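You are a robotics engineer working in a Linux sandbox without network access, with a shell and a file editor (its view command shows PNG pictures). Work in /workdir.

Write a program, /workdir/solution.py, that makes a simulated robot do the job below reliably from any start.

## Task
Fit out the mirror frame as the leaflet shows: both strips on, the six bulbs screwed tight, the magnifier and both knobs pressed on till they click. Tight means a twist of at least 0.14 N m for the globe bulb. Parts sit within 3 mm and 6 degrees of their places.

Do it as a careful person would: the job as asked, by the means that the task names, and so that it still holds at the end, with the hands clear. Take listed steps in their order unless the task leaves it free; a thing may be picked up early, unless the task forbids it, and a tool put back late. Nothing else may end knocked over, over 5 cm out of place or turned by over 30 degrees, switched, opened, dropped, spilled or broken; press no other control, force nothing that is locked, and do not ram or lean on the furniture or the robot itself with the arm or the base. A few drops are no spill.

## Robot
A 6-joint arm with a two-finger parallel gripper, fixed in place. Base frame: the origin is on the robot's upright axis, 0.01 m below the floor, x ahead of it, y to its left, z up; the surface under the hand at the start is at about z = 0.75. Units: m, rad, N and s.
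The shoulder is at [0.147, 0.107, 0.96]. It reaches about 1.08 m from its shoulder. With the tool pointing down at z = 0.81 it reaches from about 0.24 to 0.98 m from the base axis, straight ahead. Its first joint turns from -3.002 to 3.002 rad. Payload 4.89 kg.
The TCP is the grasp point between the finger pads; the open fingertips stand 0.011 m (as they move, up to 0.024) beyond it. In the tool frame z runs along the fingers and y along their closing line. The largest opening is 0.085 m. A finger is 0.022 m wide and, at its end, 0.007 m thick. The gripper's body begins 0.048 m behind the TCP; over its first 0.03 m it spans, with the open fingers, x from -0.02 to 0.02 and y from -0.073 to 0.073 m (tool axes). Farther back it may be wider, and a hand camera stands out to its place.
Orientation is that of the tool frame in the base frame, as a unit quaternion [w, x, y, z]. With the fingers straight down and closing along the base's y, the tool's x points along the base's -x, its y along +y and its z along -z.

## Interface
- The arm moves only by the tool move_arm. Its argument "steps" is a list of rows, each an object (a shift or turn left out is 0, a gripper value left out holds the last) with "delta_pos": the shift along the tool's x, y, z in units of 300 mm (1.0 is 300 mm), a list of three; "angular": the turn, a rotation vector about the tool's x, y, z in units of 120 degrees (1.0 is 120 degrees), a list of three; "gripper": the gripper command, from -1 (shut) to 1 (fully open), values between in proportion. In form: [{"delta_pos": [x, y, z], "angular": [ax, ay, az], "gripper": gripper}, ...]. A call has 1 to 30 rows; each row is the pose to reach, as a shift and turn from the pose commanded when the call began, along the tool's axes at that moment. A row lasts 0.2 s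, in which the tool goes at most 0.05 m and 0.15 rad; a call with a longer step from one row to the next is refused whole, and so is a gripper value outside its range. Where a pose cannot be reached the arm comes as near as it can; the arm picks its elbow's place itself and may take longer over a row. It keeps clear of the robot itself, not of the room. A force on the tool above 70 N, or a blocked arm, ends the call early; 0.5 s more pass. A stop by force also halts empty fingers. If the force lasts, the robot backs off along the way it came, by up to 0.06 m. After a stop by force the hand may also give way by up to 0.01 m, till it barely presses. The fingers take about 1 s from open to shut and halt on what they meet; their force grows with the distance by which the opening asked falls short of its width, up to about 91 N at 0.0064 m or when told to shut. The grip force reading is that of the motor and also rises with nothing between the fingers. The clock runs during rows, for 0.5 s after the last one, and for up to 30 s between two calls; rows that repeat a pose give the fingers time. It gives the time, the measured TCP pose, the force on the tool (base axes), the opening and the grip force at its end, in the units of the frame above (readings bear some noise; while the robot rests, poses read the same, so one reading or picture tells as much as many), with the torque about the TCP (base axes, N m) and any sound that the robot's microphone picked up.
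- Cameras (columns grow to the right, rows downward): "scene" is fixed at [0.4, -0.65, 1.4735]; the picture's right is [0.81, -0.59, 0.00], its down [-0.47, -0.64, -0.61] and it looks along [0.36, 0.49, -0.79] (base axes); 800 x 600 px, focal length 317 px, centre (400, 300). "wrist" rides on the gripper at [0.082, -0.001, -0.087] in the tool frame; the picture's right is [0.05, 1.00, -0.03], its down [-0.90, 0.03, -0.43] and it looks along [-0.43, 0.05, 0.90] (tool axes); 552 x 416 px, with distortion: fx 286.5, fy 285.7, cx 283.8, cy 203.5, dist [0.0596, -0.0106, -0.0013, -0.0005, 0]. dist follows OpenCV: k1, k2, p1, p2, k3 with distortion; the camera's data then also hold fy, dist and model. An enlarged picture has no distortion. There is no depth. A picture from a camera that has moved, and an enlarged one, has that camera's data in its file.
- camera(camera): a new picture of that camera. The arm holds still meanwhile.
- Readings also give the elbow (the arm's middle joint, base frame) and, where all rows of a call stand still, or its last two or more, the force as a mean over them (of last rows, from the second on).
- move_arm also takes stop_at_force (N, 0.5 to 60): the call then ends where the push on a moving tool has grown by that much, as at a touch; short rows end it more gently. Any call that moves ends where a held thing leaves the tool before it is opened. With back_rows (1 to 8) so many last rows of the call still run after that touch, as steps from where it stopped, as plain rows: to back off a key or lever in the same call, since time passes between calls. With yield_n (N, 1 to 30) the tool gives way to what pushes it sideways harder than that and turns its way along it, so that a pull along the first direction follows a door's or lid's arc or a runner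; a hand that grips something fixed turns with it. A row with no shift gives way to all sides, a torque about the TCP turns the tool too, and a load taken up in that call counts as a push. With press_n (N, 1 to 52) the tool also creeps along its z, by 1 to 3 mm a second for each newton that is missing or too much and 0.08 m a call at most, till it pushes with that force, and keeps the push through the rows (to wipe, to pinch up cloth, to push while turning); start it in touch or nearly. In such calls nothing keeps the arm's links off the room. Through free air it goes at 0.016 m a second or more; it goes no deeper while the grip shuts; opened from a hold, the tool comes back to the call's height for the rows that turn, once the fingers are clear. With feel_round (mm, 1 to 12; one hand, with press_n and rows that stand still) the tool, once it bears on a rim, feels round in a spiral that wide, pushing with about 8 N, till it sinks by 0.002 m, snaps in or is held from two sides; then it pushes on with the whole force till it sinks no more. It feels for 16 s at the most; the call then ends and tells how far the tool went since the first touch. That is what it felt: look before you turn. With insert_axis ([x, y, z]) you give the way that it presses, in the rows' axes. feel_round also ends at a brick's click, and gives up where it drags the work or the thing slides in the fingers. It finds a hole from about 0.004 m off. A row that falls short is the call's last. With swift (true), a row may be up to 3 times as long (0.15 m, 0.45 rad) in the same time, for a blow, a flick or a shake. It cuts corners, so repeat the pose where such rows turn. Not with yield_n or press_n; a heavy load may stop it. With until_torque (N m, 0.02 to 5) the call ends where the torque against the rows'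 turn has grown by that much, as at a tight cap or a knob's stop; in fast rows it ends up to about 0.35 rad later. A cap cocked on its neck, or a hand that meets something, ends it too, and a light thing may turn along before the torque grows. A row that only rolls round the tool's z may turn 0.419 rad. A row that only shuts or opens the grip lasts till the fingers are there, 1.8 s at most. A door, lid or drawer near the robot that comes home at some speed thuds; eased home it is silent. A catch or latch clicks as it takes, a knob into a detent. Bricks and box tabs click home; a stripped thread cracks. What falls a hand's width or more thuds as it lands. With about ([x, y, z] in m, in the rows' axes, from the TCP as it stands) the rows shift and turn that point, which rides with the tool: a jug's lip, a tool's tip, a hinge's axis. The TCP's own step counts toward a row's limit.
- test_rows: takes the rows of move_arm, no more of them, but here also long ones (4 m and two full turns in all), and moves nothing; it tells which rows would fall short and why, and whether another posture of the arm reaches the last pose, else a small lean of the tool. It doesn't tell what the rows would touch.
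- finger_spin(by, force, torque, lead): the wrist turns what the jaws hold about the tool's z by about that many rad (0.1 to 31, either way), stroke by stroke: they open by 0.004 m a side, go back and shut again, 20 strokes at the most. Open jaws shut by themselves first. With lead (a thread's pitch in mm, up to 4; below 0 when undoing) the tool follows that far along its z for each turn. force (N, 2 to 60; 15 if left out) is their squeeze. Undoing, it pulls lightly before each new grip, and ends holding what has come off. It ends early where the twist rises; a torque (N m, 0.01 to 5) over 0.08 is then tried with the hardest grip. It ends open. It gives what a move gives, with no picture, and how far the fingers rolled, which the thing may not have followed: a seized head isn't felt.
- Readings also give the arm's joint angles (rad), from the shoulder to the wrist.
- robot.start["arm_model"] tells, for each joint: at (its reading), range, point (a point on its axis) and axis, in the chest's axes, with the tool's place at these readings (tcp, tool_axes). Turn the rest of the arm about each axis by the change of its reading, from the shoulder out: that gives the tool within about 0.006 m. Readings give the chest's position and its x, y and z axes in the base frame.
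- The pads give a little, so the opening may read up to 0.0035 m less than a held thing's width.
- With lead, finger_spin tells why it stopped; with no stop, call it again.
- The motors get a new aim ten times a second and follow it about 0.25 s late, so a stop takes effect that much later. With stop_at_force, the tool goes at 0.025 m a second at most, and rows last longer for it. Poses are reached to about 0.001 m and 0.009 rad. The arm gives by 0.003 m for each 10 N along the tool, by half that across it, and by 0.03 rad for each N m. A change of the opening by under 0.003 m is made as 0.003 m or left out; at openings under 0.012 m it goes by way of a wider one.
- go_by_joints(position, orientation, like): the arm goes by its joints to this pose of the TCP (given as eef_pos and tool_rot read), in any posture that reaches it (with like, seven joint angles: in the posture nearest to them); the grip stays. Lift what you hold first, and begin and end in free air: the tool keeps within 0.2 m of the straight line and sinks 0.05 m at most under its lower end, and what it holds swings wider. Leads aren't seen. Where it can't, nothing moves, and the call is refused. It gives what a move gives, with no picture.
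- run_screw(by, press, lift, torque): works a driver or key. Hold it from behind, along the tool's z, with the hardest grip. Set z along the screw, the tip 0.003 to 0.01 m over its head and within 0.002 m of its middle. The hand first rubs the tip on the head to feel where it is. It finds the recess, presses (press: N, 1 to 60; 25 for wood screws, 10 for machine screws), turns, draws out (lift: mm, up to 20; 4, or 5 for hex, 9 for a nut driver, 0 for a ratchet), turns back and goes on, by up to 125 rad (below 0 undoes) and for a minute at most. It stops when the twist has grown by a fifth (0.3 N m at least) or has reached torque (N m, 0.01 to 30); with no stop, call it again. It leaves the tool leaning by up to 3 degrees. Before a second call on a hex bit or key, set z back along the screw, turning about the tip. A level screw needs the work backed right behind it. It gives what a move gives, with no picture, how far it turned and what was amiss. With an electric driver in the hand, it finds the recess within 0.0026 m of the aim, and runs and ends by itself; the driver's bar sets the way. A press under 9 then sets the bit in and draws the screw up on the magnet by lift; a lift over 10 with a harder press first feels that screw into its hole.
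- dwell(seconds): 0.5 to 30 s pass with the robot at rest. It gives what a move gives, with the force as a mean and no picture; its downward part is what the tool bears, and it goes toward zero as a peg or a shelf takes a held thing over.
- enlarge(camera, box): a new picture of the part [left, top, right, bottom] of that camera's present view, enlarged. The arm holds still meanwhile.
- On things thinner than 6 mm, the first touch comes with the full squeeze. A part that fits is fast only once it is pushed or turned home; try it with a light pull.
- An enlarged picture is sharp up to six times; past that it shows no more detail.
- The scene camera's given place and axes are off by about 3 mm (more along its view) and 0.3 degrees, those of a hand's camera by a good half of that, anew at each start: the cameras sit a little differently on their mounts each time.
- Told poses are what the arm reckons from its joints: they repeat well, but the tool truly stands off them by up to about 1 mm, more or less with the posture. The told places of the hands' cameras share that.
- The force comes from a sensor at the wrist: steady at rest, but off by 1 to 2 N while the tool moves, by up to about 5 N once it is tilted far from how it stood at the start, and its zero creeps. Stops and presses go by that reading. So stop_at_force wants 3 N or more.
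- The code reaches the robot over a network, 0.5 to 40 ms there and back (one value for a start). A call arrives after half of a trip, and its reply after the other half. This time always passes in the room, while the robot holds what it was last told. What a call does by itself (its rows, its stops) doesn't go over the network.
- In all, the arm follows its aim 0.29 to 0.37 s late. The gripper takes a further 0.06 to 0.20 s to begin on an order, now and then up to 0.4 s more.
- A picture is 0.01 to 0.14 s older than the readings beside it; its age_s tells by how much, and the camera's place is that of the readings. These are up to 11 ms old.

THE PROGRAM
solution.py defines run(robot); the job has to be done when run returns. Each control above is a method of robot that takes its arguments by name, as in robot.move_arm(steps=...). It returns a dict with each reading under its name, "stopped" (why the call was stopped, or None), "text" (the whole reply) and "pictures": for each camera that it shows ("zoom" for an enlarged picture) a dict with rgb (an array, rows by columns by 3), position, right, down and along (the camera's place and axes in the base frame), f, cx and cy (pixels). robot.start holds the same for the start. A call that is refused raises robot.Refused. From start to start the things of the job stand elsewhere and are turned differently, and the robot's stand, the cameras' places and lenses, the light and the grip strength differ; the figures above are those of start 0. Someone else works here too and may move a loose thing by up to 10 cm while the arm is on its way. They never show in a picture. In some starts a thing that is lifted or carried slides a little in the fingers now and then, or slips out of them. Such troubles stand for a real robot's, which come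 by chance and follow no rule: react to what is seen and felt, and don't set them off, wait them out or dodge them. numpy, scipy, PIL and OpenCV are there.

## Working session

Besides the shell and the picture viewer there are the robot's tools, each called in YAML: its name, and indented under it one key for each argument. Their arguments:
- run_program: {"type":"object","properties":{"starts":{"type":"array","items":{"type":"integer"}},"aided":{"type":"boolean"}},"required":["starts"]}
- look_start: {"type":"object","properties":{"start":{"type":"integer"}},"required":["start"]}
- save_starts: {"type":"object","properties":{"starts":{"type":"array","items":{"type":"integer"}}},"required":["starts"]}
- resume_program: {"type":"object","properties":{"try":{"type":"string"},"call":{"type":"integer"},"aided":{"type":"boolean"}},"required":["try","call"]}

Start 0 reads:
t: 0.0
eef_pos: [0.4243, -0.1223, 1.102]
tool_rot: [0.0, 0.0, 1.0, -0.001]
ft_force: [0.0, 0.0, 0.0]
ft_torque: [0.0, 0.0, 0.0]
gripper_width: 0.0852
gripper_force: 0.0
joint angles: [-0.679, -0.314, 0.0, 1.937, 1.623, 1.571, -0.681]
elbow: [-0.038, 0.0881, 1.364]
chest position: [-0.0001, -0.0001, 0.96]
chest axes: [[1.0, -0.0001, 0.0], [0.0001, 1.0, 0.0], [0.0, 0.0, 1.0]]
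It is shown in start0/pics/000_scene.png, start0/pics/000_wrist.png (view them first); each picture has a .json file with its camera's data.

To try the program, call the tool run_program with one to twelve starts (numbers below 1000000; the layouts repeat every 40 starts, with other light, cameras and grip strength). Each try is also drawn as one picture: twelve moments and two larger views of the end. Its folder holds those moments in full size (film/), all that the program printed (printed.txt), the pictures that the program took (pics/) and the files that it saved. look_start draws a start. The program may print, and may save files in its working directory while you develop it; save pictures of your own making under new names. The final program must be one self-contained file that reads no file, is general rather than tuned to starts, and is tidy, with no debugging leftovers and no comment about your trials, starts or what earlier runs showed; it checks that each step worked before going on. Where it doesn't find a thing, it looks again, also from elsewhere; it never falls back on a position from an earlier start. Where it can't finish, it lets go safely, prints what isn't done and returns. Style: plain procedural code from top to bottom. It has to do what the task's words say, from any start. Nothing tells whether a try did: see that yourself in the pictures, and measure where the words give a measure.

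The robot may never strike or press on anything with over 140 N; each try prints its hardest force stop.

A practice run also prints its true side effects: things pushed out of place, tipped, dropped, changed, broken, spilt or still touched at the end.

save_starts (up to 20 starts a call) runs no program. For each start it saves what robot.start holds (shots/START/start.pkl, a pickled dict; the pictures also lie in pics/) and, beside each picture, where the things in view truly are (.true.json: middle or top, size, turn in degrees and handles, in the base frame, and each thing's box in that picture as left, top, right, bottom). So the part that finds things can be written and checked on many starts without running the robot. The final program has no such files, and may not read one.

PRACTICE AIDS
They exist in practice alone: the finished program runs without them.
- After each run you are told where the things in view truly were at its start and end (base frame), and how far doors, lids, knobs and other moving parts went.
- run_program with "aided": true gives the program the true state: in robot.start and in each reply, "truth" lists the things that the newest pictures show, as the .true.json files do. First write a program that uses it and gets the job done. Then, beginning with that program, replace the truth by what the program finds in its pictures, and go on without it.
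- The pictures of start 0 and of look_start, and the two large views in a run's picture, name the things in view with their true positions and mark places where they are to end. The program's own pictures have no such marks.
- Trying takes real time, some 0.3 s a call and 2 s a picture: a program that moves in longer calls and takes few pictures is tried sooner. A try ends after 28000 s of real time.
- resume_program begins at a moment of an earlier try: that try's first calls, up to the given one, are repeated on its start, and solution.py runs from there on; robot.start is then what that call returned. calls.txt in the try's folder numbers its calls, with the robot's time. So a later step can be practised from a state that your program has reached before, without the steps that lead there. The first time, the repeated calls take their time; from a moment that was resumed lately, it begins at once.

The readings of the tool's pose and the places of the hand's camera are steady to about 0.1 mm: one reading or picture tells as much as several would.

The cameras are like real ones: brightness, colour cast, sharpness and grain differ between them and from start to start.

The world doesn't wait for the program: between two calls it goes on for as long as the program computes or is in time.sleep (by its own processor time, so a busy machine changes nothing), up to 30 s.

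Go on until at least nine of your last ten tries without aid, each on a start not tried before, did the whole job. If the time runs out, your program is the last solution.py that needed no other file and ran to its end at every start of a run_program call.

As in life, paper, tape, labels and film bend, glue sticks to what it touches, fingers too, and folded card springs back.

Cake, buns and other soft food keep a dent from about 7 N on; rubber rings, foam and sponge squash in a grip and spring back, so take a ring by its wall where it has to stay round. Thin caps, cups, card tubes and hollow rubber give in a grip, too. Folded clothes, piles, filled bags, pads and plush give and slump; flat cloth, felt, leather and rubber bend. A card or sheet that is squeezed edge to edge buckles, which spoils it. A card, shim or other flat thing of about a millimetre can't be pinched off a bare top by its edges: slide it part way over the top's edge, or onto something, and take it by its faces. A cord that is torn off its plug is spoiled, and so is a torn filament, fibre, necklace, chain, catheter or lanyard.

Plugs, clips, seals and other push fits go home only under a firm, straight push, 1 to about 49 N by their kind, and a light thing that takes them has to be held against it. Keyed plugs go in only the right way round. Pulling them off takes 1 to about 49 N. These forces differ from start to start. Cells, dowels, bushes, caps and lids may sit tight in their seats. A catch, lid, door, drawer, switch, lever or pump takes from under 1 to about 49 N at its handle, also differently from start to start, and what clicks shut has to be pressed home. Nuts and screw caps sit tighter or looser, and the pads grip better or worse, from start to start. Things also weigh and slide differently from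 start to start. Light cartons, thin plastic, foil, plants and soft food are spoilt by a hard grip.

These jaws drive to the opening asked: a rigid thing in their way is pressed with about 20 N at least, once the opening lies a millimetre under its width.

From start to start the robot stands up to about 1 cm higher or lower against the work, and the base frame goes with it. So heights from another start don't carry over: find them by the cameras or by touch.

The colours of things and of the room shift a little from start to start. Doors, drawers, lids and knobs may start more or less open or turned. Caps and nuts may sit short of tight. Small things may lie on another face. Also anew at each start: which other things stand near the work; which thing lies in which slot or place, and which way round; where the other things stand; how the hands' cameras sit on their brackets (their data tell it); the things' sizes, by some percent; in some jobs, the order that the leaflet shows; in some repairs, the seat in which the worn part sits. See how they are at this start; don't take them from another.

```bash
cd /workdir && ls -laR . | head -50 && cat start0/pics/*.json && nproc && python3 -c "import cv2, numpy, scipy; print(cv2.__version__, numpy.__version__, scipy.__version__)"
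```

```text
.:
total 16
drwxr-xr-x  4 agent agent 4096 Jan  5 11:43 .
drwxr-xr-x 22 root  root  4096 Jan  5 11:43 ..
drwxr-xr-x  2 agent agent 4096 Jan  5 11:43 pics
drwxr-xr-x  3 agent agent 4096 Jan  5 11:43 start0

./pics:
total 8
drwxr-xr-x 2 agent agent 4096 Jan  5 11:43 .
drwxr-xr-x 4 agent agent 4096 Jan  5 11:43 ..

./start0:
total 12
drwxr-xr-x 3 agent agent 4096 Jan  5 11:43 .
drwxr-xr-x 4 agent agent 4096 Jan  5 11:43 ..
drwxr-xr-x 2 agent agent 4096 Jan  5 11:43 pics

./start0/pics:
total 1032
drwxr-xr-x 2 agent agent   4096 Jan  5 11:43 .
drwxr-xr-x 3 agent agent   4096 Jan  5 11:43 ..
-rw-r--r-- 1 agent agent    193 Jan  1  1970 000_scene.json
-rw-r--r-- 1 agent agent 761384 Jan  1  1970 000_scene.png
-rw-r--r-- 1 agent agent    277 Jan  1  1970 000_wrist.json
-rw-r--r-- 1 agent agent 274902 Jan  1  1970 000_wrist.png
{"position": [0.4, -0.65, 1.4735], "right": [0.8065, -0.5912, 0.0], "down": [-0.4674, -0.6377, -0.6123], "along": [0.362, 0.4938, -0.7906], "f": 316.7, "cx": 400.0, "cy": 300.0, "age_s": 0.117}{"position": [0.3416, -0.1227, 1.1877], "right": [-0.0514, 0.9983, 0.0278], "down": [0.9036, 0.0346, 0.427], "along": [0.4253, 0.047, -0.9038], "f": 286.5, "cx": 283.8, "cy": 203.5, "fy": 285.7, "dist": [0.0596, -0.0106, -0.0013, -0.0005, 0], "model": "radial", "age_s": 0.104}2
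4.12.0 2.3.5 1.16.1
```

View /workdir/start0/pics/000_scene.png

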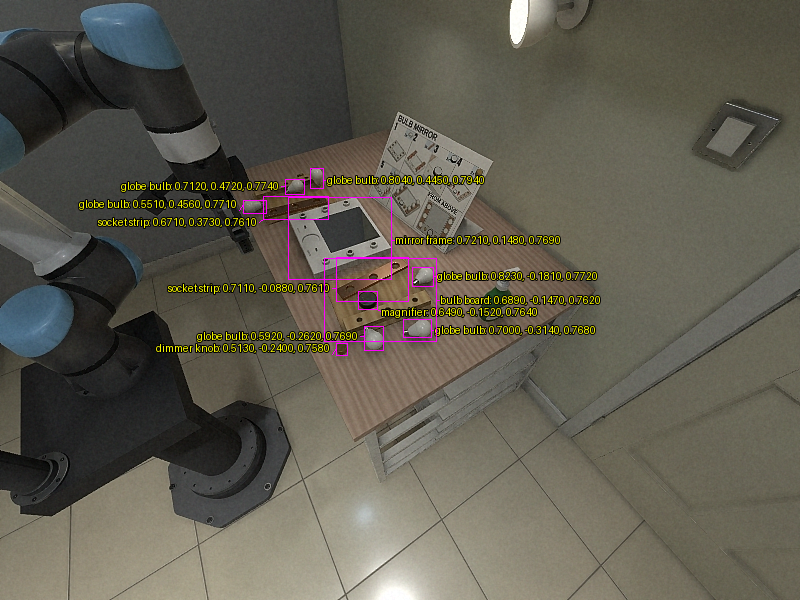

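View /workdir/start0/pics/000_wrist.png

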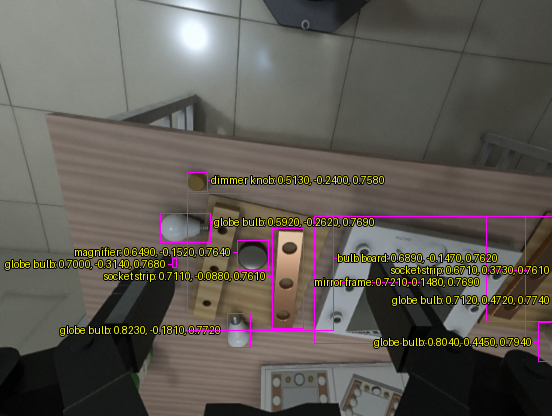

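save_starts:
  starts: [0,1,2,3,4,5,6,7,8,9,10,11,12,13,14,15,16,17,18,19]

```text
shots/0: start.pkl, pics/000_scene.true.json, pics/000_wrist.true.json
shots/1: start.pkl, pics/000_scene.true.json, pics/000_wrist.true.json
shots/2: start.pkl, pics/000_scene.true.json, pics/000_wrist.true.json
shots/3: start.pkl, pics/000_scene.true.json, pics/000_wrist.true.json
shots/4: start.pkl, pics/000_scene.true.json, pics/000_wrist.true.json
shots/5: start.pkl, pics/000_scene.true.json, pics/000_wrist.true.json
start 6: the simulator could not run this start; take another
shots/7: start.pkl, pics/000_scene.true.json, pics/000_wrist.true.json
shots/8: start.pkl, pics/000_scene.true.json, pics/000_wrist.true.json
shots/9: start.pkl, pics/000_scene.true.json, pics/000_wrist.true.json
shots/10: start.pkl, pics/000_scene.true.json, pics/000_wrist.true.json
shots/11: start.pkl, pics/000_scene.true.json, pics/000_wrist.true.json
shots/12: start.pkl, pics/000_scene.true.json, pics/000_wrist.true.json
shots/13: start.pkl, pics/000_scene.true.json, pics/000_wrist.true.json
shots/14: start.pkl, pics/000_scene.true.json, pics/000_wrist.true.json
shots/15: start.pkl, pics/000_scene.true.json, pics/000_wrist.true.json
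shots/16: start.pkl, pics/000_scene.true.json, pics/000_wrist.true.json
shots/17: start.pkl, pics/000_scene.true.json, pics/000_wrist.true.json
shots/18: start.pkl, pics/000_scene.true.json, pics/000_wrist.true.json
shots/19: start.pkl, pics/000_scene.true.json, pics/000_wrist.true.json
```

```bash
cd /workdir && cat shots/0/pics/000_scene.true.json; echo; ls shots/0/pics; python3 -c "
import pickle
s=pickle.load(open('shots/0/start.pkl','rb'))
for k,v in s.items():
    if k!='pictures': print(k, v)
    else:
        for c,p in v.items(): print(c,{a:(b if a!='rgb' else b.shape) for a,b in p.items()})
"
```

```text
{"time_s": 0.0, "things": [{"name": "mirror frame", "centre": [0.721, 0.148, 0.769], "size": [0.308, 0.257, 0.038], "yaw": -100.0, "tilt": 0, "foot_top_z": [0.75, 0.788], "box": [288, 197, 391, 279]}, {"name": "socket strip", "centre": [0.671, 0.373, 0.761], "size": [0.043, 0.23, 0.011], "yaw": 77.0, "tilt": 0, "foot_top_z": [0.756, 0.767], "box": [263, 196, 328, 219]}, {"name": "socket strip", "centre": [0.711, -0.088, 0.761], "size": [0.043, 0.23, 0.011], "yaw": 89.0, "tilt": 0, "foot_top_z": [0.756, 0.767], "box": [336, 257, 408, 301]}, {"name": "globe bulb", "centre": [0.551, 0.456, 0.771], "size": [0.046, 0.046, 0.077], "yaw": -102.0, "tilt": 85, "foot_top_z": [0.739, 0.802], "box": [243, 200, 266, 213]}, {"name": "globe bulb", "centre": [0.712, 0.472, 0.774], "size": [0.046, 0.046, 0.077], "yaw": 155.0, "tilt": 71, "foot_top_z": [0.738, 0.809], "box": [285, 179, 304, 194]}, {"name": "globe bulb", "centre": [0.804, 0.445, 0.794], "size": [0.046, 0.046, 0.077], "yaw": 36.0, "tilt": 0, "foot_top_z": [0.756, 0.833], "box": [310, 168, 323, 188]}, {"name": "globe bulb", "centre": [0.592, -0.262, 0.769], "size": [0.046, 0.046, 0.077], "yaw": 31.0, "tilt": 79,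 "foot_top_z": [0.734, 0.804], "box": [364, 326, 383, 350]}, {"name": "globe bulb", "centre": [0.7, -0.314, 0.768], "size": [0.046, 0.046, 0.077], "yaw": 150.0, "tilt": 71, "foot_top_z": [0.733, 0.802], "box": [403, 319, 431, 337]}, {"name": "globe bulb", "centre": [0.823, -0.181, 0.772], "size": [0.046, 0.046, 0.077], "yaw": 96.0, "tilt": 90, "foot_top_z": [0.739, 0.804], "box": [412, 267, 433, 286]}, {"name": "dimmer knob", "centre": [0.513, -0.24, 0.758], "size": [0.027, 0.027, 0.017], "yaw": -128.0, "tilt": 0, "foot_top_z": [0.75, 0.767], "box": [336, 343, 347, 355]}, {"name": "magnifier", "centre": [0.649, -0.152, 0.764], "size": [0.053, 0.053, 0.017], "yaw": -12.0, "tilt": 0, "foot_top_z": [0.756, 0.773], "box": [358, 291, 377, 309]}, {"name": "bulb board", "centre": [0.689, -0.147, 0.762], "size": [0.215, 0.267, 0.026], "yaw": -102.0, "tilt": 0, "foot_top_z": [0.75, 0.775], "box": [324, 258, 436, 341]}]}
000_scene.json
000_scene.png
000_scene.true.json
000_wrist.json
000_wrist.png
000_wrist.true.json
stopped None
text t: 0.0
eef_pos: [0.4243, -0.1223, 1.102]
tool_rot: [0.0, 0.0, 1.0, -0.001]
ft_force: [0.0, 0.0, 0.0]
ft_torque: [0.0, 0.0, 0.0]
gripper_width: 0.0852
gripper_force: 0.0
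joint angles: [-0.679, -0.314, 0.0, 1.937, 1.623, 1.571, -0.681]
elbow: [-0.038, 0.0881, 1.364]
chest position: [-0.0001, -0.0001, 0.96]
chest axes: [[1.0, -0.0001, 0.0], [0.0001, 1.0, 0.0], [0.0, 0.0, 1.0]]
t 0.0
eef_pos [0.4243, -0.1223, 1.102]
tool_rot [0.0, 0.0, 1.0, -0.001]
ft_force [0.0, 0.0, 0.0]
ft_torque [0.0, 0.0, 0.0]
gripper_width 0.0852
gripper_force 0.0
joint angles [-0.679, -0.314, 0.0, 1.937, 1.623, 1.571, -0.681]
elbow [-0.038, 0.0881, 1.364]
chest position [-0.0001, -0.0001, 0.96]
chest axes [[1.0, -0.0001, 0.0], [0.0001, 1.0, 0.0], [0.0, 0.0, 1.0]]
scene {'position': array([ 0.4   , -0.65  ,  1.4735]), 'right': array([ 0.8065, -0.5912,  0.    ]), 'down': array([-0.4674, -0.6377, -0.6123]), 'along': array([ 0.362 ,  0.4938, -0.7906]), 'f': 316.7, 'cx': 400.0, 'cy': 300.0, 'age_s': 0.117, 'rgb': (600, 800, 3)}
wrist {'position': array([ 0.3416, -0.1227,  1.1877]), 'right': array([-0.0514,  0.9983,  0.0278]), 'down': array([0.9036, 0.0346, 0.427 ]), 'along': array([ 0.4253,  0.047 , -0.9038]), 'f': 286.5, 'cx': 283.8, 'cy': 203.5, 'fy': 285.7, 'dist': array([ 0.0596, -0.0106, -0.0013, -0.0005,  0.    ]), 'model': 'radial', 'age_s': 0.104, 'rgb': (416, 552, 3)}
arm_model {'at': [-0.67928, -0.31451, 0.0, 1.93679, 1.62333, 1.57132, -0.68015], 'range': [[-2.96706, 2.96706], [-1.65806, 1.95477], [0.0, 0.0], [0.03491, 2.86234], [-1.15192, 4.76475], [-2.96706, 2.96706], [-3.05433, 3.05433]], 'point': [[0.06, 0.0, 0.0], [0.1467, 0.1074, 0.0], [0.1467, 0.1074, 0.0], [-0.0379, 0.088, 0.4042], [0.2667, -0.1579, 0.384], [0.3465, -0.0591, 0.384], [0.4243, -0.122, 0.2841]], 'axis': [[0.0, 0.0, 1.0], [0.6282, 0.778, 0.0], [0.0, 0.0, 0.0], [0.6282, 0.778, 0.0], [-0.6282, -0.778, 0.0], [-0.778, 0.6282, -0.001], [0.0005, -0.0009, -1.0]], 'slides': [False, False, False, False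, False, False, False], 'tcp': [0.4244, -0.1222, 0.142], 'tool_axes': [[-1.0, -0.0008, -0.0005], [-0.0008, 1.0, -0.0009], [0.0005, -0.0009, -1.0]]}
```

```bash
cd /workdir && cat > solution.py <<'EOF'
import numpy as np
def run(robot):
    r = robot.enlarge(camera="scene", box=[360,100,510,260])
    print(r["text"]); print({k:v for k,v in r["pictures"]["zoom"].items() if k!="rgb"}, r["pictures"]["zoom"]["rgb"].shape)
    r = robot.enlarge(camera="scene", box=[375,105,495,195])
    r = robot.enlarge(camera="scene", box=[365,160,495,260])
    r = robot.enlarge(camera="scene", box=[270,185,403,285])
    r = robot.enlarge(camera="scene", box=[315,255,448,355])
    r = robot.enlarge(camera="scene", box=[225,150,358,250])
    print(r.keys())
    print(robot.start.get("truth"))
    print([a for a in dir(robot) if not a.startswith("_")])
EOF
python3 - <<'EOF'
import json,glob
for s in range(20):
    try:
        th={}
        for c in ['scene','wrist']:
            for t in json.load(open(f'/workdir/shots/{s}/pics/000_{c}.true.json'))['things']:
                th[(t['name'],tuple(t['centre']))]=t
    except Exception as e: continue
    print('---',s)
    for t in th.values(): print('  ',t['name'],t['centre'],t['size'],t['yaw'],t['tilt'],t['foot_top_z'], {k:v for k,v in t.items() if k not in ('name','centre','size','yaw','tilt','foot_top_z','box')})
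EOF
```

```text
--- 0
   mirror frame [0.721, 0.148, 0.769] [0.308, 0.257, 0.038] -100.0 0 [0.75, 0.788] {}
   socket strip [0.671, 0.373, 0.761] [0.043, 0.23, 0.011] 77.0 0 [0.756, 0.767] {}
   socket strip [0.711, -0.088, 0.761] [0.043, 0.23, 0.011] 89.0 0 [0.756, 0.767] {}
   globe bulb [0.551, 0.456, 0.771] [0.046, 0.046, 0.077] -102.0 85 [0.739, 0.802] {}
   globe bulb [0.712, 0.472, 0.774] [0.046, 0.046, 0.077] 155.0 71 [0.738, 0.809] {}
   globe bulb [0.804, 0.445, 0.794] [0.046, 0.046, 0.077] 36.0 0 [0.756, 0.833] {}
   globe bulb [0.592, -0.262, 0.769] [0.046, 0.046, 0.077] 31.0 79 [0.734, 0.804] {}
   globe bulb [0.7, -0.314, 0.768] [0.046, 0.046, 0.077] 150.0 71 [0.733, 0.802] {}
   globe bulb [0.823, -0.181, 0.772] [0.046, 0.046, 0.077] 96.0 90 [0.739, 0.804] {}
   dimmer knob [0.513, -0.24, 0.758] [0.027, 0.027, 0.017] -128.0 0 [0.75, 0.767] {}
   magnifier [0.649, -0.152, 0.764] [0.053, 0.053, 0.017] -12.0 0 [0.756, 0.773] {}
   bulb board [0.689, -0.147, 0.762] [0.215, 0.267, 0.026] -102.0 0 [0.75, 0.775] {}
--- 1
   mirror frame [0.636, 0.102, 0.757] [0.292, 0.243, 0.036] -171.0 0 [0.739, 0.775] {}
   socket strip [0.571, 0.357, 0.75] [0.041, 0.218, 0.01] 65.0 0 [0.745, 0.755] {}
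   socket strip [0.508, -0.113, 0.75] [0.041, 0.218, 0.01] 86.0 0 [0.745, 0.755] {}
   globe bulb [0.569, 0.51, 0.783] [0.043, 0.043, 0.073] 128.0 0 [0.747, 0.82] {}
   globe bulb [0.681, 0.531, 0.755] [0.043, 0.043, 0.073] 123.0 71 [0.719, 0.792] {}
   globe bulb [0.692, 0.399, 0.762] [0.043, 0.043, 0.073] 107.0 71 [0.721, 0.802] {}
   dimmer knob [0.798, 0.402, 0.747] [0.025, 0.025, 0.017] -31.0 0 [0.739, 0.755] {}
   globe bulb [0.641, -0.322, 0.756] [0.043, 0.043, 0.073] 5.0 71 [0.715, 0.797] {}
   globe bulb [0.514, -0.294, 0.755] [0.043, 0.043, 0.073] -44.0 71 [0.719, 0.792] {}
   globe bulb [0.77, -0.138, 0.756] [0.043, 0.043, 0.073] -88.0 71 [0.719, 0.793] {}
   dimmer knob [0.489, -0.164, 0.753] [0.025, 0.025, 0.017] -150.0 0 [0.745, 0.761] {}
   magnifier [0.451, -0.199, 0.751] [0.051, 0.051, 0.016] -5.0 9 [0.739, 0.763] {}
   bulb board [0.61, 0.414, 0.751] [0.204, 0.253, 0.024] -115.0 0 [0.739, 0.763] {}
--- 2
   mirror frame [0.663, 0.171, 0.769] [0.308, 0.257, 0.038] -98.0 0 [0.75, 0.788] {}
   socket strip [0.613, 0.408, 0.761] [0.043, 0.23, 0.011] 85.0 0 [0.756, 0.767] {}
   socket strip [0.679, -0.041, 0.761] [0.043, 0.23, 0.011] 88.0 0 [0.756, 0.767] {}
   globe bulb [0.593, 0.519, 0.773] [0.046, 0.046, 0.077] -24.0 71 [0.734, 0.812] {}
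   globe bulb [0.585, 0.658, 0.768] [0.046, 0.046, 0.077] 67.0 71 [0.728, 0.807] {}
   globe bulb [0.727, 0.481, 0.774] [0.046, 0.046, 0.077] 37.0 71 [0.73, 0.817] {}
   dimmer knob [0.5, 0.504, 0.764] [0.027, 0.027, 0.017] 69.0 0 [0.756, 0.773] {}
   globe bulb [0.568, -0.132, 0.774] [0.046, 0.046, 0.077] 12.0 71 [0.73, 0.817] {}
   globe bulb [0.605, -0.279, 0.768] [0.046, 0.046, 0.077] -145.0 71 [0.727, 0.808] {}
   globe bulb [0.81, -0.203, 0.768] [0.046, 0.046, 0.077] -98.0 76 [0.732, 0.805] {}
   dimmer knob [0.622, -0.151, 0.764] [0.027, 0.027, 0.017] -120.0 0 [0.756, 0.773] {}
   magnifier [0.696, -0.117, 0.764] [0.053, 0.053, 0.017] -33.0 0 [0.756, 0.773] {}
   bulb board [0.619, 0.482, 0.762] [0.216, 0.267, 0.026] -95.0 0 [0.75, 0.775] {}
--- 3
   mirror frame [0.662, 0.107, 0.765] [0.294, 0.245, 0.036] -169.0 0 [0.747, 0.783] {}
   socket strip [0.657, 0.36, 0.758] [0.041, 0.219, 0.01] 67.0 0 [0.753, 0.763] {}
   socket strip [0.564, -0.107, 0.758] [0.041, 0.219, 0.01] 89.0 0 [0.753, 0.763] {}
   globe bulb [0.487, 0.5, 0.763] [0.044, 0.044, 0.073] -154.0 71 [0.726, 0.801] {}
   globe bulb [0.812, 0.499, 0.764] [0.044, 0.044, 0.073] 22.0 71 [0.727, 0.801] {}
   globe bulb [0.771, 0.388, 0.769] [0.044, 0.044, 0.073] -72.0 71 [0.732, 0.807] {}
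   dimmer knob [0.656, 0.419, 0.761] [0.025, 0.025, 0.017] 78.0 0 [0.753, 0.769] {}
   globe bulb [0.473, -0.292, 0.772] [0.044, 0.044, 0.073] -58.0 104 [0.737, 0.807] {}
   globe bulb [0.579, -0.317, 0.763] [0.044, 0.044, 0.073] -59.0 71 [0.726, 0.801] {}
   globe bulb [0.638, -0.311, 0.764] [0.044, 0.044, 0.073] 97.0 72 [0.732, 0.797] {}
   dimmer knob [0.532, -0.155, 0.761] [0.025, 0.025, 0.017] -105.0 0 [0.753, 0.769] {}
   magnifier [0.63, -0.171, 0.761] [0.051, 0.051, 0.016] -81.0 0 [0.753, 0.769] {}
--- 4
   mirror frame [0.536, 0.099, 0.752] [0.322, 0.268, 0.04] -98.0 0 [0.732, 0.772] {}
   socket strip [0.522, 0.321, 0.744] [0.045, 0.24, 0.011] 84.0 0 [0.739, 0.75] {}
   socket strip [0.482, -0.134, 0.744] [0.045, 0.24, 0.011] 92.0 0 [0.739, 0.75] {}
   globe bulb [0.567, 0.403, 0.757] [0.048, 0.048, 0.08] 26.0 71 [0.713, 0.802] {}
   globe bulb [0.453, 0.413, 0.757] [0.048, 0.048, 0.08] -112.0 71 [0.716, 0.798] {}
   globe bulb [0.624, 0.465, 0.781] [0.048, 0.048, 0.08] 112.0 0 [0.741, 0.821] {}
   dimmer knob [0.48, 0.376, 0.748] [0.028, 0.028, 0.018] -154.0 0 [0.739, 0.757] {}
   globe bulb [0.349, -0.194, 0.756] [0.048, 0.048, 0.08] 110.0 69 [0.715, 0.798] {}
   globe bulb [0.379, -0.322, 0.759] [0.048, 0.048, 0.08] -120.0 102 [0.722, 0.796] {}
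   globe bulb [0.69, -0.331, 0.751] [0.048, 0.048, 0.08] -17.0 71 [0.709, 0.794] {}
   dimmer knob [0.412, -0.209, 0.748] [0.028, 0.028, 0.018] -118.0 0 [0.739, 0.757] {}
   magnifier [0.477, -0.212, 0.748] [0.056, 0.056, 0.018] 169.0 0 [0.739, 0.757] {}
   bulb board [0.53, 0.398, 0.746] [0.225, 0.279, 0.027] -96.0 0 [0.732, 0.759] {}
--- 5
   mirror frame [0.688, 0.206, 0.761] [0.318, 0.265, 0.039] -83.0 0 [0.742, 0.781] {}
   socket strip [0.665, 0.427, 0.754] [0.044, 0.237, 0.011] -75.0 0 [0.748, 0.759] {}
   socket strip [0.666, -0.008, 0.754] [0.044, 0.237, 0.011] 108.0 0 [0.748, 0.759] {}
   globe bulb [0.46, 0.631, 0.76] [0.047, 0.047, 0.079] 143.0 71 [0.719, 0.8] {}
   globe bulb [0.584, 0.506, 0.767] [0.047, 0.047, 0.079] 122.0 71 [0.731, 0.802] {}
   globe bulb [0.718, 0.582, 0.79] [0.047, 0.047, 0.079] -124.0 0 [0.75, 0.829] {}
   dimmer knob [0.694, 0.503, 0.757] [0.028, 0.028, 0.018] 143.0 0 [0.748, 0.766] {}
   globe bulb [0.624, -0.145, 0.77] [0.047, 0.047, 0.079] -161.0 84 [0.742, 0.798] {}
   globe bulb [0.701, -0.229, 0.762] [0.047, 0.047, 0.079] -20.0 79 [0.726, 0.798] {}
   globe bulb [0.546, -0.143, 0.763] [0.047, 0.047, 0.079] -55.0 85 [0.731, 0.796] {}
   dimmer knob [0.574, -0.163, 0.757] [0.028, 0.028, 0.018] 39.0 0 [0.748, 0.766] {}
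   magnifier [0.781, -0.197, 0.754] [0.055, 0.055, 0.018] 142.0 9 [0.74, 0.769] {}
   bulb board [0.684, -0.092, 0.755] [0.222, 0.275, 0.026] -74.0 0 [0.742, 0.768] {}
--- 7
   mirror frame [0.507, 0.203, 0.767] [0.295, 0.246, 0.036] -91.0 0 [0.749, 0.785] {}
   socket strip [0.429, 0.418, 0.76] [0.041, 0.221, 0.01] -82.0 0 [0.755, 0.765] {}
   socket strip [0.509, -0.02, 0.76] [0.041, 0.221, 0.01] -91.0 0 [0.755, 0.765] {}
   globe bulb [0.345, 0.617, 0.765] [0.044, 0.044, 0.074] 141.0 71 [0.728, 0.803] {}
   globe bulb [0.373, 0.484, 0.771] [0.044, 0.044, 0.074] -99.0 68 [0.732, 0.81] {}
   globe bulb [0.573, 0.537, 0.771] [0.044, 0.044, 0.074] 170.0 71 [0.734, 0.809] {}
   dimmer knob [0.551, 0.626, 0.762] [0.026, 0.026, 0.017] -172.0 24 [0.749, 0.774] {}
   globe bulb [0.419, -0.094, 0.771] [0.044, 0.044, 0.074] 136.0 71 [0.734, 0.809] {}
   globe bulb [0.519, -0.221, 0.773] [0.044, 0.044, 0.074] -176.0 101 [0.736, 0.811] {}
   globe bulb [0.653, -0.173, 0.766] [0.044, 0.044, 0.074] 60.0 71 [0.733, 0.799] {}
   dimmer knob [0.508, -0.191, 0.761] [0.026, 0.026, 0.017] 25.0 20 [0.747, 0.775] {}
   magnifier [0.543, -0.095, 0.763] [0.051, 0.051, 0.017] -80.0 0 [0.755, 0.771] {}
   bulb board [0.483, 0.507, 0.761] [0.207, 0.256, 0.025] -82.0 0 [0.749, 0.773] {}
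   mirror leaflet [0.848, 0.236, 0.881] [0.42, 0.193, 0.265] -91.0 0 [0.749, 1.014] {}
--- 8
   mirror frame [0.664, 0.239, 0.76] [0.316, 0.263, 0.039] 3.0 0 [0.741, 0.78] {}
   socket strip [0.657, 0.454, 0.752] [0.044, 0.236, 0.011] 84.0 0 [0.747, 0.758] {}
   socket strip [0.665, 0.005, 0.752] [0.044, 0.236, 0.011] -86.0 0 [0.747, 0.758] {}
   globe bulb [0.618, 0.664, 0.761] [0.047, 0.047, 0.079] 16.0 79 [0.725, 0.797] {}
   globe bulb [0.619, 0.528, 0.765] [0.047, 0.047, 0.079] -155.0 71 [0.722, 0.809] {}
   globe bulb [0.748, 0.6, 0.789] [0.047, 0.047, 0.079] -10.0 0 [0.749, 0.828] {}
   dimmer knob [0.54, 0.528, 0.756] [0.027, 0.027, 0.018] 146.0 0 [0.747, 0.765] {}
   globe bulb [0.529, -0.107, 0.763] [0.047, 0.047, 0.079] -115.0 65 [0.723, 0.804] {}
   globe bulb [0.541, -0.245, 0.759] [0.047, 0.047, 0.079] -107.0 71 [0.715, 0.804] {}
   globe bulb [0.855, -0.166, 0.759] [0.047, 0.047, 0.079] 70.0 71 [0.715, 0.804] {}
   dimmer knob [0.525, -0.006, 0.756] [0.027, 0.027, 0.018] 162.0 0 [0.747, 0.765] {}
   magnifier [0.705, -0.065, 0.756] [0.055, 0.055, 0.018] 109.0 0 [0.747, 0.765] {}
   bulb board [0.655, 0.536, 0.754] [0.221, 0.274, 0.026] -97.0 0 [0.741, 0.767] {}
--- 9
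   mirror frame [0.638, 0.216, 0.752] [0.313, 0.261, 0.039] -89.0 0 [0.733, 0.772] {}
   socket strip [0.638, 0.462, 0.745] [0.044, 0.234, 0.011] 108.0 0 [0.739, 0.75] {}
   socket strip [0.556, 0.001, 0.745] [0.044, 0.234, 0.011] 79.0 0 [0.739, 0.75] {}
   globe bulb [0.505, 0.52, 0.757] [0.047, 0.047, 0.078] -170.0 71 [0.718, 0.797] {}
   globe bulb [0.593, 0.606, 0.781] [0.047, 0.047, 0.078] -95.0 0 [0.741, 0.82] {}
   globe bulb [0.689, 0.556, 0.758] [0.047, 0.047, 0.078] -65.0 71 [0.717, 0.798] {}
   dimmer knob [0.587, 0.519, 0.748] [0.027, 0.027, 0.018] 6.0 0 [0.739, 0.757] {}
   globe bulb [0.505, -0.099, 0.764] [0.047, 0.047, 0.078] 90.0 95 [0.738, 0.791] {}
   globe bulb [0.563, -0.144, 0.781] [0.047, 0.047, 0.078] 157.0 0 [0.741, 0.82] {}
   globe bulb [0.646, -0.147, 0.781] [0.047, 0.047, 0.078] -79.0 0 [0.741, 0.82] {}
   dimmer knob [0.746, -0.127, 0.742] [0.027, 0.027, 0.018] -110.0 0 [0.733, 0.751] {}
   magnifier [0.599, -0.087, 0.748] [0.054, 0.054, 0.018] 160.0 0 [0.739, 0.757] {}
   bulb board [0.616, 0.534, 0.746] [0.219, 0.271, 0.026] -72.0 0 [0.733, 0.759] {}
--- 10
   mirror frame [0.636, 0.038, 0.765] [0.313, 0.261, 0.039] -102.0 0 [0.746, 0.784] {}
   socket strip [0.601, 0.26, 0.757] [0.044, 0.233, 0.011] 89.0 0 [0.752, 0.763] {}
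   socket strip [0.573, -0.169, 0.757] [0.044, 0.233, 0.011] 87.0 0 [0.752, 0.763] {}
   globe bulb [0.753, 0.343, 0.765] [0.046, 0.046, 0.078] 101.0 79 [0.73, 0.801] {}
   globe bulb [0.58, 0.324, 0.77] [0.046, 0.046, 0.078] -159.0 71 [0.73, 0.809] {}
   globe bulb [0.687, 0.405, 0.793] [0.046, 0.046, 0.078] -112.0 0 [0.754, 0.832] {}
   dimmer knob [0.488, 0.356, 0.761] [0.027, 0.027, 0.018] -125.0 0 [0.752, 0.77] {}
   globe bulb [0.491, -0.246, 0.77] [0.046, 0.046, 0.078] 83.0 71 [0.727, 0.813] {}
   globe bulb [0.548, -0.414, 0.764] [0.046, 0.046, 0.078] -128.0 71 [0.72, 0.808] {}
   globe bulb [0.402, -0.281, 0.766] [0.046, 0.046, 0.078] 65.0 82 [0.733, 0.8] {}
   dimmer knob [0.409, -0.105, 0.754] [0.027, 0.027, 0.018] 97.0 0 [0.746, 0.763] {}
   magnifier [0.586, -0.271, 0.761] [0.054, 0.054, 0.018] 88.0 0 [0.752, 0.769] {}
   bulb board [0.596, 0.339, 0.759] [0.219, 0.271, 0.026] -96.0 0 [0.746, 0.772] {}
   bulb board [0.555, -0.251, 0.759] [0.219, 0.271, 0.026] -96.0 0 [0.746, 0.772] {}
--- 11
   mirror frame [0.587, 0.027, 0.756] [0.286, 0.238, 0.035] -107.0 0 [0.739, 0.774] {}
   socket strip [0.593, 0.252, 0.749] [0.04, 0.213, 0.01] 78.0 0 [0.744, 0.754] {}
   socket strip [0.525, -0.186, 0.749] [0.04, 0.213, 0.01] 63.0 0 [0.744, 0.754] {}
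   globe bulb [0.554, 0.479, 0.755] [0.042, 0.042, 0.071] 96.0 71 [0.722, 0.789] {}
   globe bulb [0.565, 0.337, 0.761] [0.042, 0.042, 0.071] 146.0 71 [0.724, 0.797] {}
   globe bulb [0.668, 0.321, 0.765] [0.042, 0.042, 0.071] -159.0 90 [0.739, 0.791] {}
   dimmer knob [0.437, 0.256, 0.747] [0.025, 0.025, 0.016] 110.0 0 [0.739, 0.755] {}
   globe bulb [0.382, -0.329, 0.757] [0.042, 0.042, 0.071] 1.0 79 [0.724, 0.789] {}
   globe bulb [0.457, -0.387, 0.755] [0.042, 0.042, 0.071] -104.0 71 [0.715, 0.795] {}
   globe bulb [0.532, -0.343, 0.782] [0.042, 0.042, 0.071] -53.0 0 [0.746, 0.818] {}
   dimmer knob [0.425, -0.241, 0.752] [0.025, 0.025, 0.016] 40.0 0 [0.744, 0.761] {}
   magnifier [0.535, -0.264, 0.752] [0.05, 0.05, 0.016] -81.0 0 [0.744, 0.76] {}
   bulb board [0.494, -0.248, 0.751] [0.2, 0.248, 0.024] -117.0 0 [0.739, 0.762] {}
   ribbed beaker [0.708, -0.33, 0.814] [0.077, 0.075, 0.15] -125.0 0 [0.739, 0.889] {}
   mirror leaflet [0.892, -0.061, 0.871] [0.42, 0.193, 0.265] -102.0 0 [0.739, 1.004] {}
--- 12
   mirror frame [0.754, 0.055, 0.748] [0.286, 0.238, 0.035] -91.0 0 [0.73, 0.766] {}
   socket strip [0.726, 0.309, 0.741] [0.04, 0.213, 0.01] 78.0 0 [0.736, 0.746] {}
   socket strip [0.682, -0.16, 0.741] [0.04, 0.213, 0.01] 73.0 0 [0.736, 0.746] {}
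   globe bulb [0.74, 0.396, 0.752] [0.042, 0.042, 0.071] 33.0 71 [0.716, 0.789] {}
   globe bulb [0.605, 0.457, 0.751] [0.042, 0.042, 0.071] 39.0 87 [0.723, 0.778] {}
   globe bulb [0.812, 0.436, 0.774] [0.042, 0.042, 0.071] -44.0 0 [0.738, 0.81] {}
   dimmer knob [0.681, 0.245, 0.739] [0.025, 0.025, 0.016] 171.0 0 [0.731, 0.747] {}
   globe bulb [0.512, -0.237, 0.747] [0.042, 0.042, 0.071] -150.0 71 [0.707, 0.787] {}
   globe bulb [0.609, -0.34, 0.755] [0.042, 0.042, 0.071] -125.0 102 [0.722, 0.788] {}
   globe bulb [0.856, -0.302, 0.747] [0.042, 0.042, 0.071] -6.0 71 [0.713, 0.782] {}
   dimmer knob [0.521, -0.288, 0.739] [0.025, 0.025, 0.016] 6.0 0 [0.731, 0.747] {}
   magnifier [0.635, -0.206, 0.744] [0.05, 0.05, 0.016] -2.0 0 [0.736, 0.752] {}
   bulb board [0.723, 0.386, 0.742] [0.2, 0.248, 0.024] -102.0 0 [0.73, 0.754] {}
--- 13
   mirror frame [0.508, 0.301, 0.751] [0.315, 0.262, 0.039] 177.0 0 [0.732, 0.771] {}
   socket strip [0.438, 0.517, 0.744] [0.044, 0.235, 0.011] -110.0 0 [0.738, 0.749] {}
   socket strip [0.478, 0.061, 0.744] [0.044, 0.235, 0.011] 113.0 0 [0.738, 0.749] {}
   globe bulb [0.364, 0.649, 0.756] [0.047, 0.047, 0.079] 166.0 68 [0.715, 0.797] {}
   globe bulb [0.497, 0.63, 0.756] [0.047, 0.047, 0.079] 36.0 71 [0.712, 0.8] {}
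   globe bulb [0.574, 0.57, 0.757] [0.047, 0.047, 0.079] -93.0 71 [0.714, 0.8] {}
   dimmer knob [0.603, 0.732, 0.745] [0.027, 0.027, 0.018] 131.0 90 [0.727, 0.764] {}
   globe bulb [0.491, -0.033, 0.756] [0.047, 0.047, 0.079] 13.0 71 [0.716, 0.796] {}
   globe bulb [0.719, -0.065, 0.751] [0.047, 0.047, 0.079] 47.0 71 [0.706, 0.795] {}
   globe bulb [0.614, -0.052, 0.78] [0.047, 0.047, 0.079] -155.0 0 [0.74, 0.819] {}
   dimmer knob [0.625, 0.041, 0.747] [0.027, 0.027, 0.018] 94.0 0 [0.738, 0.756] {}
   magnifier [0.555, -0.013, 0.747] [0.055, 0.055, 0.018] 161.0 0 [0.738, 0.756] {}
   bulb board [0.512, -0.004, 0.745] [0.22, 0.273, 0.026] -73.0 0 [0.732, 0.758] {}
   mirror leaflet [0.864, 0.283, 0.865] [0.42, 0.193, 0.265] -82.0 0 [0.732, 0.997] {}
--- 14
   mirror frame [0.63, 0.288, 0.755] [0.322, 0.269, 0.04] 176.0 0 [0.736, 0.775] {}
   socket strip [0.608, 0.488, 0.748] [0.045, 0.241, 0.011] 87.0 0 [0.742, 0.753] {}
   socket strip [0.621, 0.046, 0.748] [0.045, 0.241, 0.011] 98.0 0 [0.742, 0.753] {}
   globe bulb [0.433, 0.687, 0.754] [0.048, 0.048, 0.081] -1.0 71 [0.713, 0.795] {}
   globe bulb [0.6, 0.581, 0.76] [0.048, 0.048, 0.081] -12.0 71 [0.72, 0.801] {}
   globe bulb [0.676, 0.649, 0.784] [0.048, 0.048, 0.081] 108.0 0 [0.744, 0.825] {}
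   dimmer knob [0.504, 0.699, 0.748] [0.028, 0.028, 0.018] 65.0 18 [0.734, 0.763] {}
   globe bulb [0.489, -0.056, 0.758] [0.048, 0.048, 0.081] -71.0 88 [0.728, 0.789] {}
   globe bulb [0.683, -0.135, 0.782] [0.048, 0.048, 0.081] 50.0 0 [0.742, 0.823] {}
   globe bulb [0.81, -0.05, 0.754] [0.048, 0.048, 0.081] -12.0 71 [0.713, 0.796] {}
   dimmer knob [0.601, -0.008, 0.751] [0.028, 0.028, 0.018] 63.0 0 [0.742, 0.76] {}
   magnifier [0.668, -0.046, 0.751] [0.056, 0.056, 0.018] 121.0 0 [0.742, 0.76] {}
   bulb board [0.632, -0.031, 0.749] [0.226, 0.279, 0.027] -82.0 0 [0.736, 0.762] {}
--- 15
   mirror frame [0.725, 0.205, 0.763] [0.292, 0.244, 0.036] -93.0 0 [0.745, 0.781] {}
   socket strip [0.558, 0.382, 0.754] [0.041, 0.218, 0.01] 179.0 10 [0.745, 0.762] {}
   socket strip [0.646, -0.012, 0.756] [0.041, 0.218, 0.01] 70.0 0 [0.751, 0.761] {}
   globe bulb [0.706, 0.418, 0.768] [0.043, 0.043, 0.073] 153.0 71 [0.727, 0.809] {}
   globe bulb [0.742, 0.502, 0.768] [0.043, 0.043, 0.073] 107.0 71 [0.727, 0.809] {}
   globe bulb [0.785, 0.559, 0.789] [0.043, 0.043, 0.073] 50.0 0 [0.753, 0.826] {}
   dimmer knob [0.561, 0.544, 0.753] [0.025, 0.025, 0.017] 140.0 0 [0.745, 0.762] {}
   globe bulb [0.476, -0.12, 0.762] [0.043, 0.043, 0.073] 161.0 71 [0.721, 0.803] {}
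   globe bulb [0.659, -0.172, 0.789] [0.043, 0.043, 0.073] 8.0 0 [0.753, 0.826] {}
   globe bulb [0.799, -0.112, 0.764] [0.043, 0.043, 0.073] 148.0 79 [0.736, 0.793] {}
   dimmer knob [0.763, -0.214, 0.757] [0.025, 0.025, 0.017] -75.0 19 [0.744, 0.77] {}
   magnifier [0.707, -0.097, 0.759] [0.051, 0.051, 0.016] -162.0 0 [0.751, 0.767] {}
--- 16
   mirror frame [0.647, 0.233, 0.754] [0.281, 0.234, 0.035] -94.0 0 [0.737, 0.771] {}
   socket strip [0.559, 0.431, 0.747] [0.039, 0.21, 0.01] 94.0 0 [0.742, 0.752] {}
   socket strip [0.609, 0.017, 0.747] [0.039, 0.21, 0.01] 89.0 0 [0.742, 0.752] {}
   globe bulb [0.588, 0.487, 0.758] [0.042, 0.042, 0.07] -83.0 71 [0.723, 0.794] {}
   globe bulb [0.572, 0.625, 0.753] [0.042, 0.042, 0.07] -160.0 71 [0.722, 0.785] {}
   globe bulb [0.623, 0.571, 0.779] [0.042, 0.042, 0.07] -62.0 0 [0.744, 0.814] {}
   dimmer knob [0.696, 0.53, 0.745] [0.024, 0.024, 0.016] -61.0 0 [0.737, 0.753] {}
   globe bulb [0.526, -0.143, 0.753] [0.042, 0.042, 0.07] 119.0 71 [0.717, 0.788] {}
   globe bulb [0.717, -0.18, 0.755] [0.042, 0.042, 0.07] -23.0 79 [0.719, 0.79] {}
   globe bulb [0.816, -0.106, 0.753] [0.042, 0.042, 0.07] 22.0 71 [0.714, 0.793] {}
   dimmer knob [0.604, -0.19, 0.745] [0.024, 0.024, 0.016] -174.0 0 [0.737, 0.753] {}
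   magnifier [0.711, -0.078, 0.75] [0.049, 0.049, 0.016] 148.0 0 [0.742, 0.758] {}
   bulb board [0.554, 0.498, 0.748] [0.196, 0.243, 0.023] -86.0 0 [0.737, 0.76] {}
--- 17
   mirror frame [0.518, 0.25, 0.766] [0.312, 0.26, 0.038] -82.0 0 [0.747, 0.785] {}
   socket strip [0.446, 0.491, 0.759] [0.044, 0.233, 0.011] 102.0 0 [0.753, 0.764] {}
   socket strip [0.48, 0.035, 0.759] [0.044, 0.233, 0.011] -91.0 0 [0.753, 0.764] {}
   globe bulb [0.269, 0.676, 0.765] [0.046, 0.046, 0.078] 153.0 71 [0.727, 0.803] {}
   globe bulb [0.644, 0.604, 0.765] [0.046, 0.046, 0.078] -48.0 71 [0.725, 0.806] {}
   globe bulb [0.495, 0.655, 0.794] [0.046, 0.046, 0.078] -93.0 0 [0.755, 0.833] {}
   dimmer knob [0.425, 0.549, 0.762] [0.027, 0.027, 0.018] 36.0 0 [0.753, 0.771] {}
   globe bulb [0.396, -0.169, 0.774] [0.046, 0.046, 0.078] -72.0 103 [0.737, 0.81] {}
   globe bulb [0.69, -0.026, 0.765] [0.046, 0.046, 0.078] 47.0 71 [0.725, 0.804] {}
   globe bulb [0.697, -0.143, 0.765] [0.046, 0.046, 0.078] -26.0 71 [0.726, 0.804] {}
   dimmer knob [0.398, -0.055, 0.762] [0.027, 0.027, 0.018] 149.0 0 [0.753, 0.771] {}
   magnifier [0.534, -0.057, 0.762] [0.054, 0.054, 0.017] -21.0 0 [0.753, 0.771] {}
   bulb board [0.425, 0.568, 0.76] [0.218, 0.27, 0.026] -81.0 0 [0.747, 0.773] {}
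--- 18
   mirror frame [0.701, 0.17, 0.76] [0.292, 0.243, 0.036] -162.0 0 [0.742, 0.778] {}
   socket strip [0.711, 0.401, 0.753] [0.041, 0.218, 0.01] 101.0 0 [0.748, 0.758] {}
   socket strip [0.678, -0.094, 0.753] [0.041, 0.218, 0.01] 74.0 0 [0.748, 0.758] {}
   globe bulb [0.588, 0.556, 0.761] [0.043, 0.043, 0.073] -156.0 79 [0.728, 0.794] {}
   globe bulb [0.695, 0.486, 0.765] [0.043, 0.043, 0.073] 42.0 71 [0.728, 0.802] {}
   globe bulb [0.751, 0.555, 0.787] [0.043, 0.043, 0.073] -173.0 0 [0.75, 0.823] {}
   dimmer knob [0.52, 0.49, 0.751] [0.025, 0.025, 0.017] -61.0 0 [0.742, 0.759] {}
   globe bulb [0.538, -0.232, 0.759] [0.043, 0.043, 0.073] 125.0 71 [0.722, 0.796] {}
   globe bulb [0.692, -0.254, 0.767] [0.043, 0.043, 0.073] -59.0 104 [0.733, 0.802] {}
   globe bulb [0.816, -0.165, 0.763] [0.043, 0.043, 0.073] -140.0 87 [0.734, 0.791] {}
   dimmer knob [0.539, -0.126, 0.751] [0.025, 0.025, 0.017] -152.0 0 [0.742, 0.759] {}
   magnifier [0.68, -0.167, 0.756] [0.051, 0.051, 0.016] 168.0 0 [0.748, 0.764] {}
--- 19
   mirror frame [0.715, 0.075, 0.751] [0.279, 0.233, 0.034] 102.0 0 [0.733, 0.768] {}
   socket strip [0.735, 0.294, 0.744] [0.039, 0.208, 0.01] 99.0 0 [0.739, 0.749] {}
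   socket strip [0.635, -0.137, 0.744] [0.039, 0.208, 0.01] -80.0 0 [0.739, 0.749] {}
   globe bulb [0.579, 0.48, 0.749] [0.042, 0.042, 0.07] 170.0 71 [0.714, 0.784] {}
   globe bulb [0.636, 0.37, 0.755] [0.042, 0.042, 0.07] -163.0 71 [0.719, 0.79] {}
   globe bulb [0.786, 0.438, 0.776] [0.042, 0.042, 0.07] -1.0 0 [0.741, 0.811] {}
   dimmer knob [0.736, 0.373, 0.747] [0.024, 0.024, 0.016] 137.0 0 [0.739, 0.755] {}
   globe bulb [0.572, -0.286, 0.776] [0.042, 0.042, 0.07] 99.0 0 [0.741, 0.811] {}
   globe bulb [0.635, -0.323, 0.751] [0.042, 0.042, 0.07] 2.0 79 [0.719, 0.783] {}
   globe bulb [0.724, -0.352, 0.749] [0.042, 0.042, 0.07] -108.0 71 [0.714, 0.784] {}
   dimmer knob [0.526, -0.226, 0.747] [0.024, 0.024, 0.016] -1.0 0 [0.739, 0.755] {}
   magnifier [0.627, -0.199, 0.747] [0.048, 0.048, 0.016] -146.0 0 [0.739, 0.755] {}
```

run_program:
  starts: [0]
  aided: true

```text
start 0: the program ran to its end; ended at 0 s after 6 calls; force stops 0; side effects: none; picture: runs/002_start0/film.png
truly, at the start (base frame, m): mirror frame middle [0.721, 0.148, 0.769], turned -100.0 degrees; socket strip middle [0.671, 0.373, 0.761], turned 77.0 degrees; socket strip middle [0.711, -0.088, 0.761], turned 89.0 degrees; globe bulb middle [0.551, 0.456, 0.771], turned -102.0 degrees; globe bulb middle [0.712, 0.472, 0.774], turned 155.0 degrees; globe bulb middle [0.804, 0.445, 0.794], turned 36.0 degrees; globe bulb middle [0.592, -0.262, 0.769], turned 31.0 degrees; globe bulb middle [0.7, -0.314, 0.768], turned 150.0 degrees; globe bulb middle [0.823, -0.181, 0.772], turned 96.0 degrees; dimmer knob middle [0.513, -0.24, 0.758], turned -128.0 degrees; magnifier middle [0.649, -0.152, 0.764], turned -12.0 degrees; bulb board middle [0.689, -0.147,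 0.762], turned -102.0 degrees
truly, at the end (base frame, m): mirror frame middle [0.721, 0.148, 0.769], turned -100.0 degrees; socket strip middle [0.671, 0.373, 0.761], turned 77.0 degrees; socket strip middle [0.711, -0.088, 0.761], turned 89.0 degrees; globe bulb middle [0.551, 0.456, 0.771], turned -102.0 degrees; globe bulb middle [0.712, 0.472, 0.774], turned 155.0 degrees; globe bulb middle [0.804, 0.445, 0.794], turned 36.0 degrees; dimmer knob middle [0.774, 0.548, 0.763], turned 132.0 degrees; globe bulb middle [0.592, -0.262, 0.769], turned 31.0 degrees; globe bulb middle [0.7, -0.314, 0.768], turned 150.0 degrees; globe bulb middle [0.823, -0.181, 0.772], turned 96.0 degrees; dimmer knob middle [0.513, -0.24, 0.758], turned -128.0 degrees; magnifier middle [0.649, -0.152, 0.764], turned -12.0 degrees; bulb board middle [0.689, -0.147, 0.762], turned -102.0 degrees
3.75 times; it has an f, cx and cy of its own
{'position': array([ 0.4   , -0.65  ,  1.4735]), 'right': array([ 0.8065, -0.5912,  0.    ]), 'down': array([-0.4674, -0.6377, -0.6123]), 'along': array([ 0.362 ,  0.4938, -0.7906]), 'f': 1187.5, 'cx': 268.8, 'cy': 750.0, 'age_s': 0.114} (600, 800, 3)
dict_keys(['stopped', 'text', '6.00 times; it has an f, cx and cy of its own', 'truth', 'pictures'])
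[{'name': 'mirror frame', 'centre': [0.721, 0.148, 0.769], 'size': [0.308, 0.257, 0.038], 'yaw': -100.0, 'tilt': 0, 'foot_top_z': [0.75, 0.788]}, {'name': 'socket strip', 'centre': [0.671, 0.373, 0.761], 'size': [0.043, 0.23, 0.011], 'yaw': 77.0, 'tilt': 0, 'foot_top_z': [0.756, 0.767]}, {'name': 'socket strip', 'centre': [0.711, -0.088, 0.761], 'size': [0.043, 0.23, 0.011], 'yaw': 89.0, 'tilt': 0, 'foot_top_z': [0.756, 0.767]}, {'name': 'globe bulb', 'centre': [0.551, 0.456, 0.771], 'size': [0.046, 0.046, 0.077], 'yaw': -102.0, 'tilt': 85, 'foot_top_z': [0.739, 0.802]}, {'name': 'globe bulb', 'centre': [0.712, 0.472, 0.774], 'size': [0.046, 0.046, 0.077], 'yaw': 155.0, 'tilt': 71, 'foot_top_z': [0.738, 0.809]}, {'name': 'globe bulb', 'centre': [0.804, 0.445, 0.794], 'size': [0.046, 0.046, 0.077], 'yaw': 36.0, 'tilt': 0, 'foot_top_z': [0.756, 0.833]}, {'name': 'globe bulb', 'centre': [0.592, -0.262, 0.769], 'size': [0.046, 0.046, 0.077], 'yaw': 31.0, 'tilt': 79, 'foot_top_z': [0.734, 0.804]}, {'name': 'globe bulb', 'centre': [0.7, -0.314, 0.768], 'size': [0.046, 0.046, 0.077], 'yaw': 150.0, 'tilt': 71, 'foot_top_z': [0.733, 0.802]}, {'name': 'globe bulb', 'centre': [0.823, -0.181, 0.772], 'size': [0.046, 0.046, 0.077], 'yaw': 96.0, 'tilt': 90, 'foot_top_z': [0.739, 0.804]}, {'name': 'dimmer knob', 'centre': [0.513, -0.24, 0.758], 'size': [0.027, 0.027, 0.017], 'yaw': -128.0, 'tilt': 0, 'foot_top_z': [0.75, 0.767]}, {'name': 'magnifier', 'centre': [0.649, -0.152, 0.764], 'size': [0.053, 0.053, 0.017], 'yaw': -12.0, 'tilt': 0, 'foot_top_z': [0.756, 0.773]}, {'name': 'bulb board', 'centre': [0.689, -0.147, 0.762], 'size': [0.215, 0.267, 0.026], 'yaw': -102.0, 'tilt': 0, 'foot_top_z': [0.75, 0.775]}]
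['Refused', 'start']
```

```bash
cd /workdir && ls -R runs/002_start0 | head -50; cat runs/002_start0/calls.txt
```

```text
runs/002_start0:
calls.txt
film
film.png
pics
printed.txt
solution.py

runs/002_start0/film:
00_0s.png
01_0s.png
02_0s.png
03_0s.png
04_0s.png
05_0s.png
06_0s.png
07_0s.png
08_0s.png
09_0s.png
10_0s.png
11_0s.png

runs/002_start0/pics:
000_scene.json
000_scene.png
000_wrist.json
000_wrist.png
001_zoom.json
001_zoom.png
002_zoom.json
002_zoom.png
003_zoom.json
003_zoom.png
004_zoom.json
004_zoom.png
005_zoom.json
005_zoom.png
006_zoom.json
006_zoom.png
1 0.0 s enlarge
2 0.1 s enlarge
3 0.1 s enlarge
4 0.1 s enlarge
5 0.1 s enlarge
6 0.2 s enlarge
```

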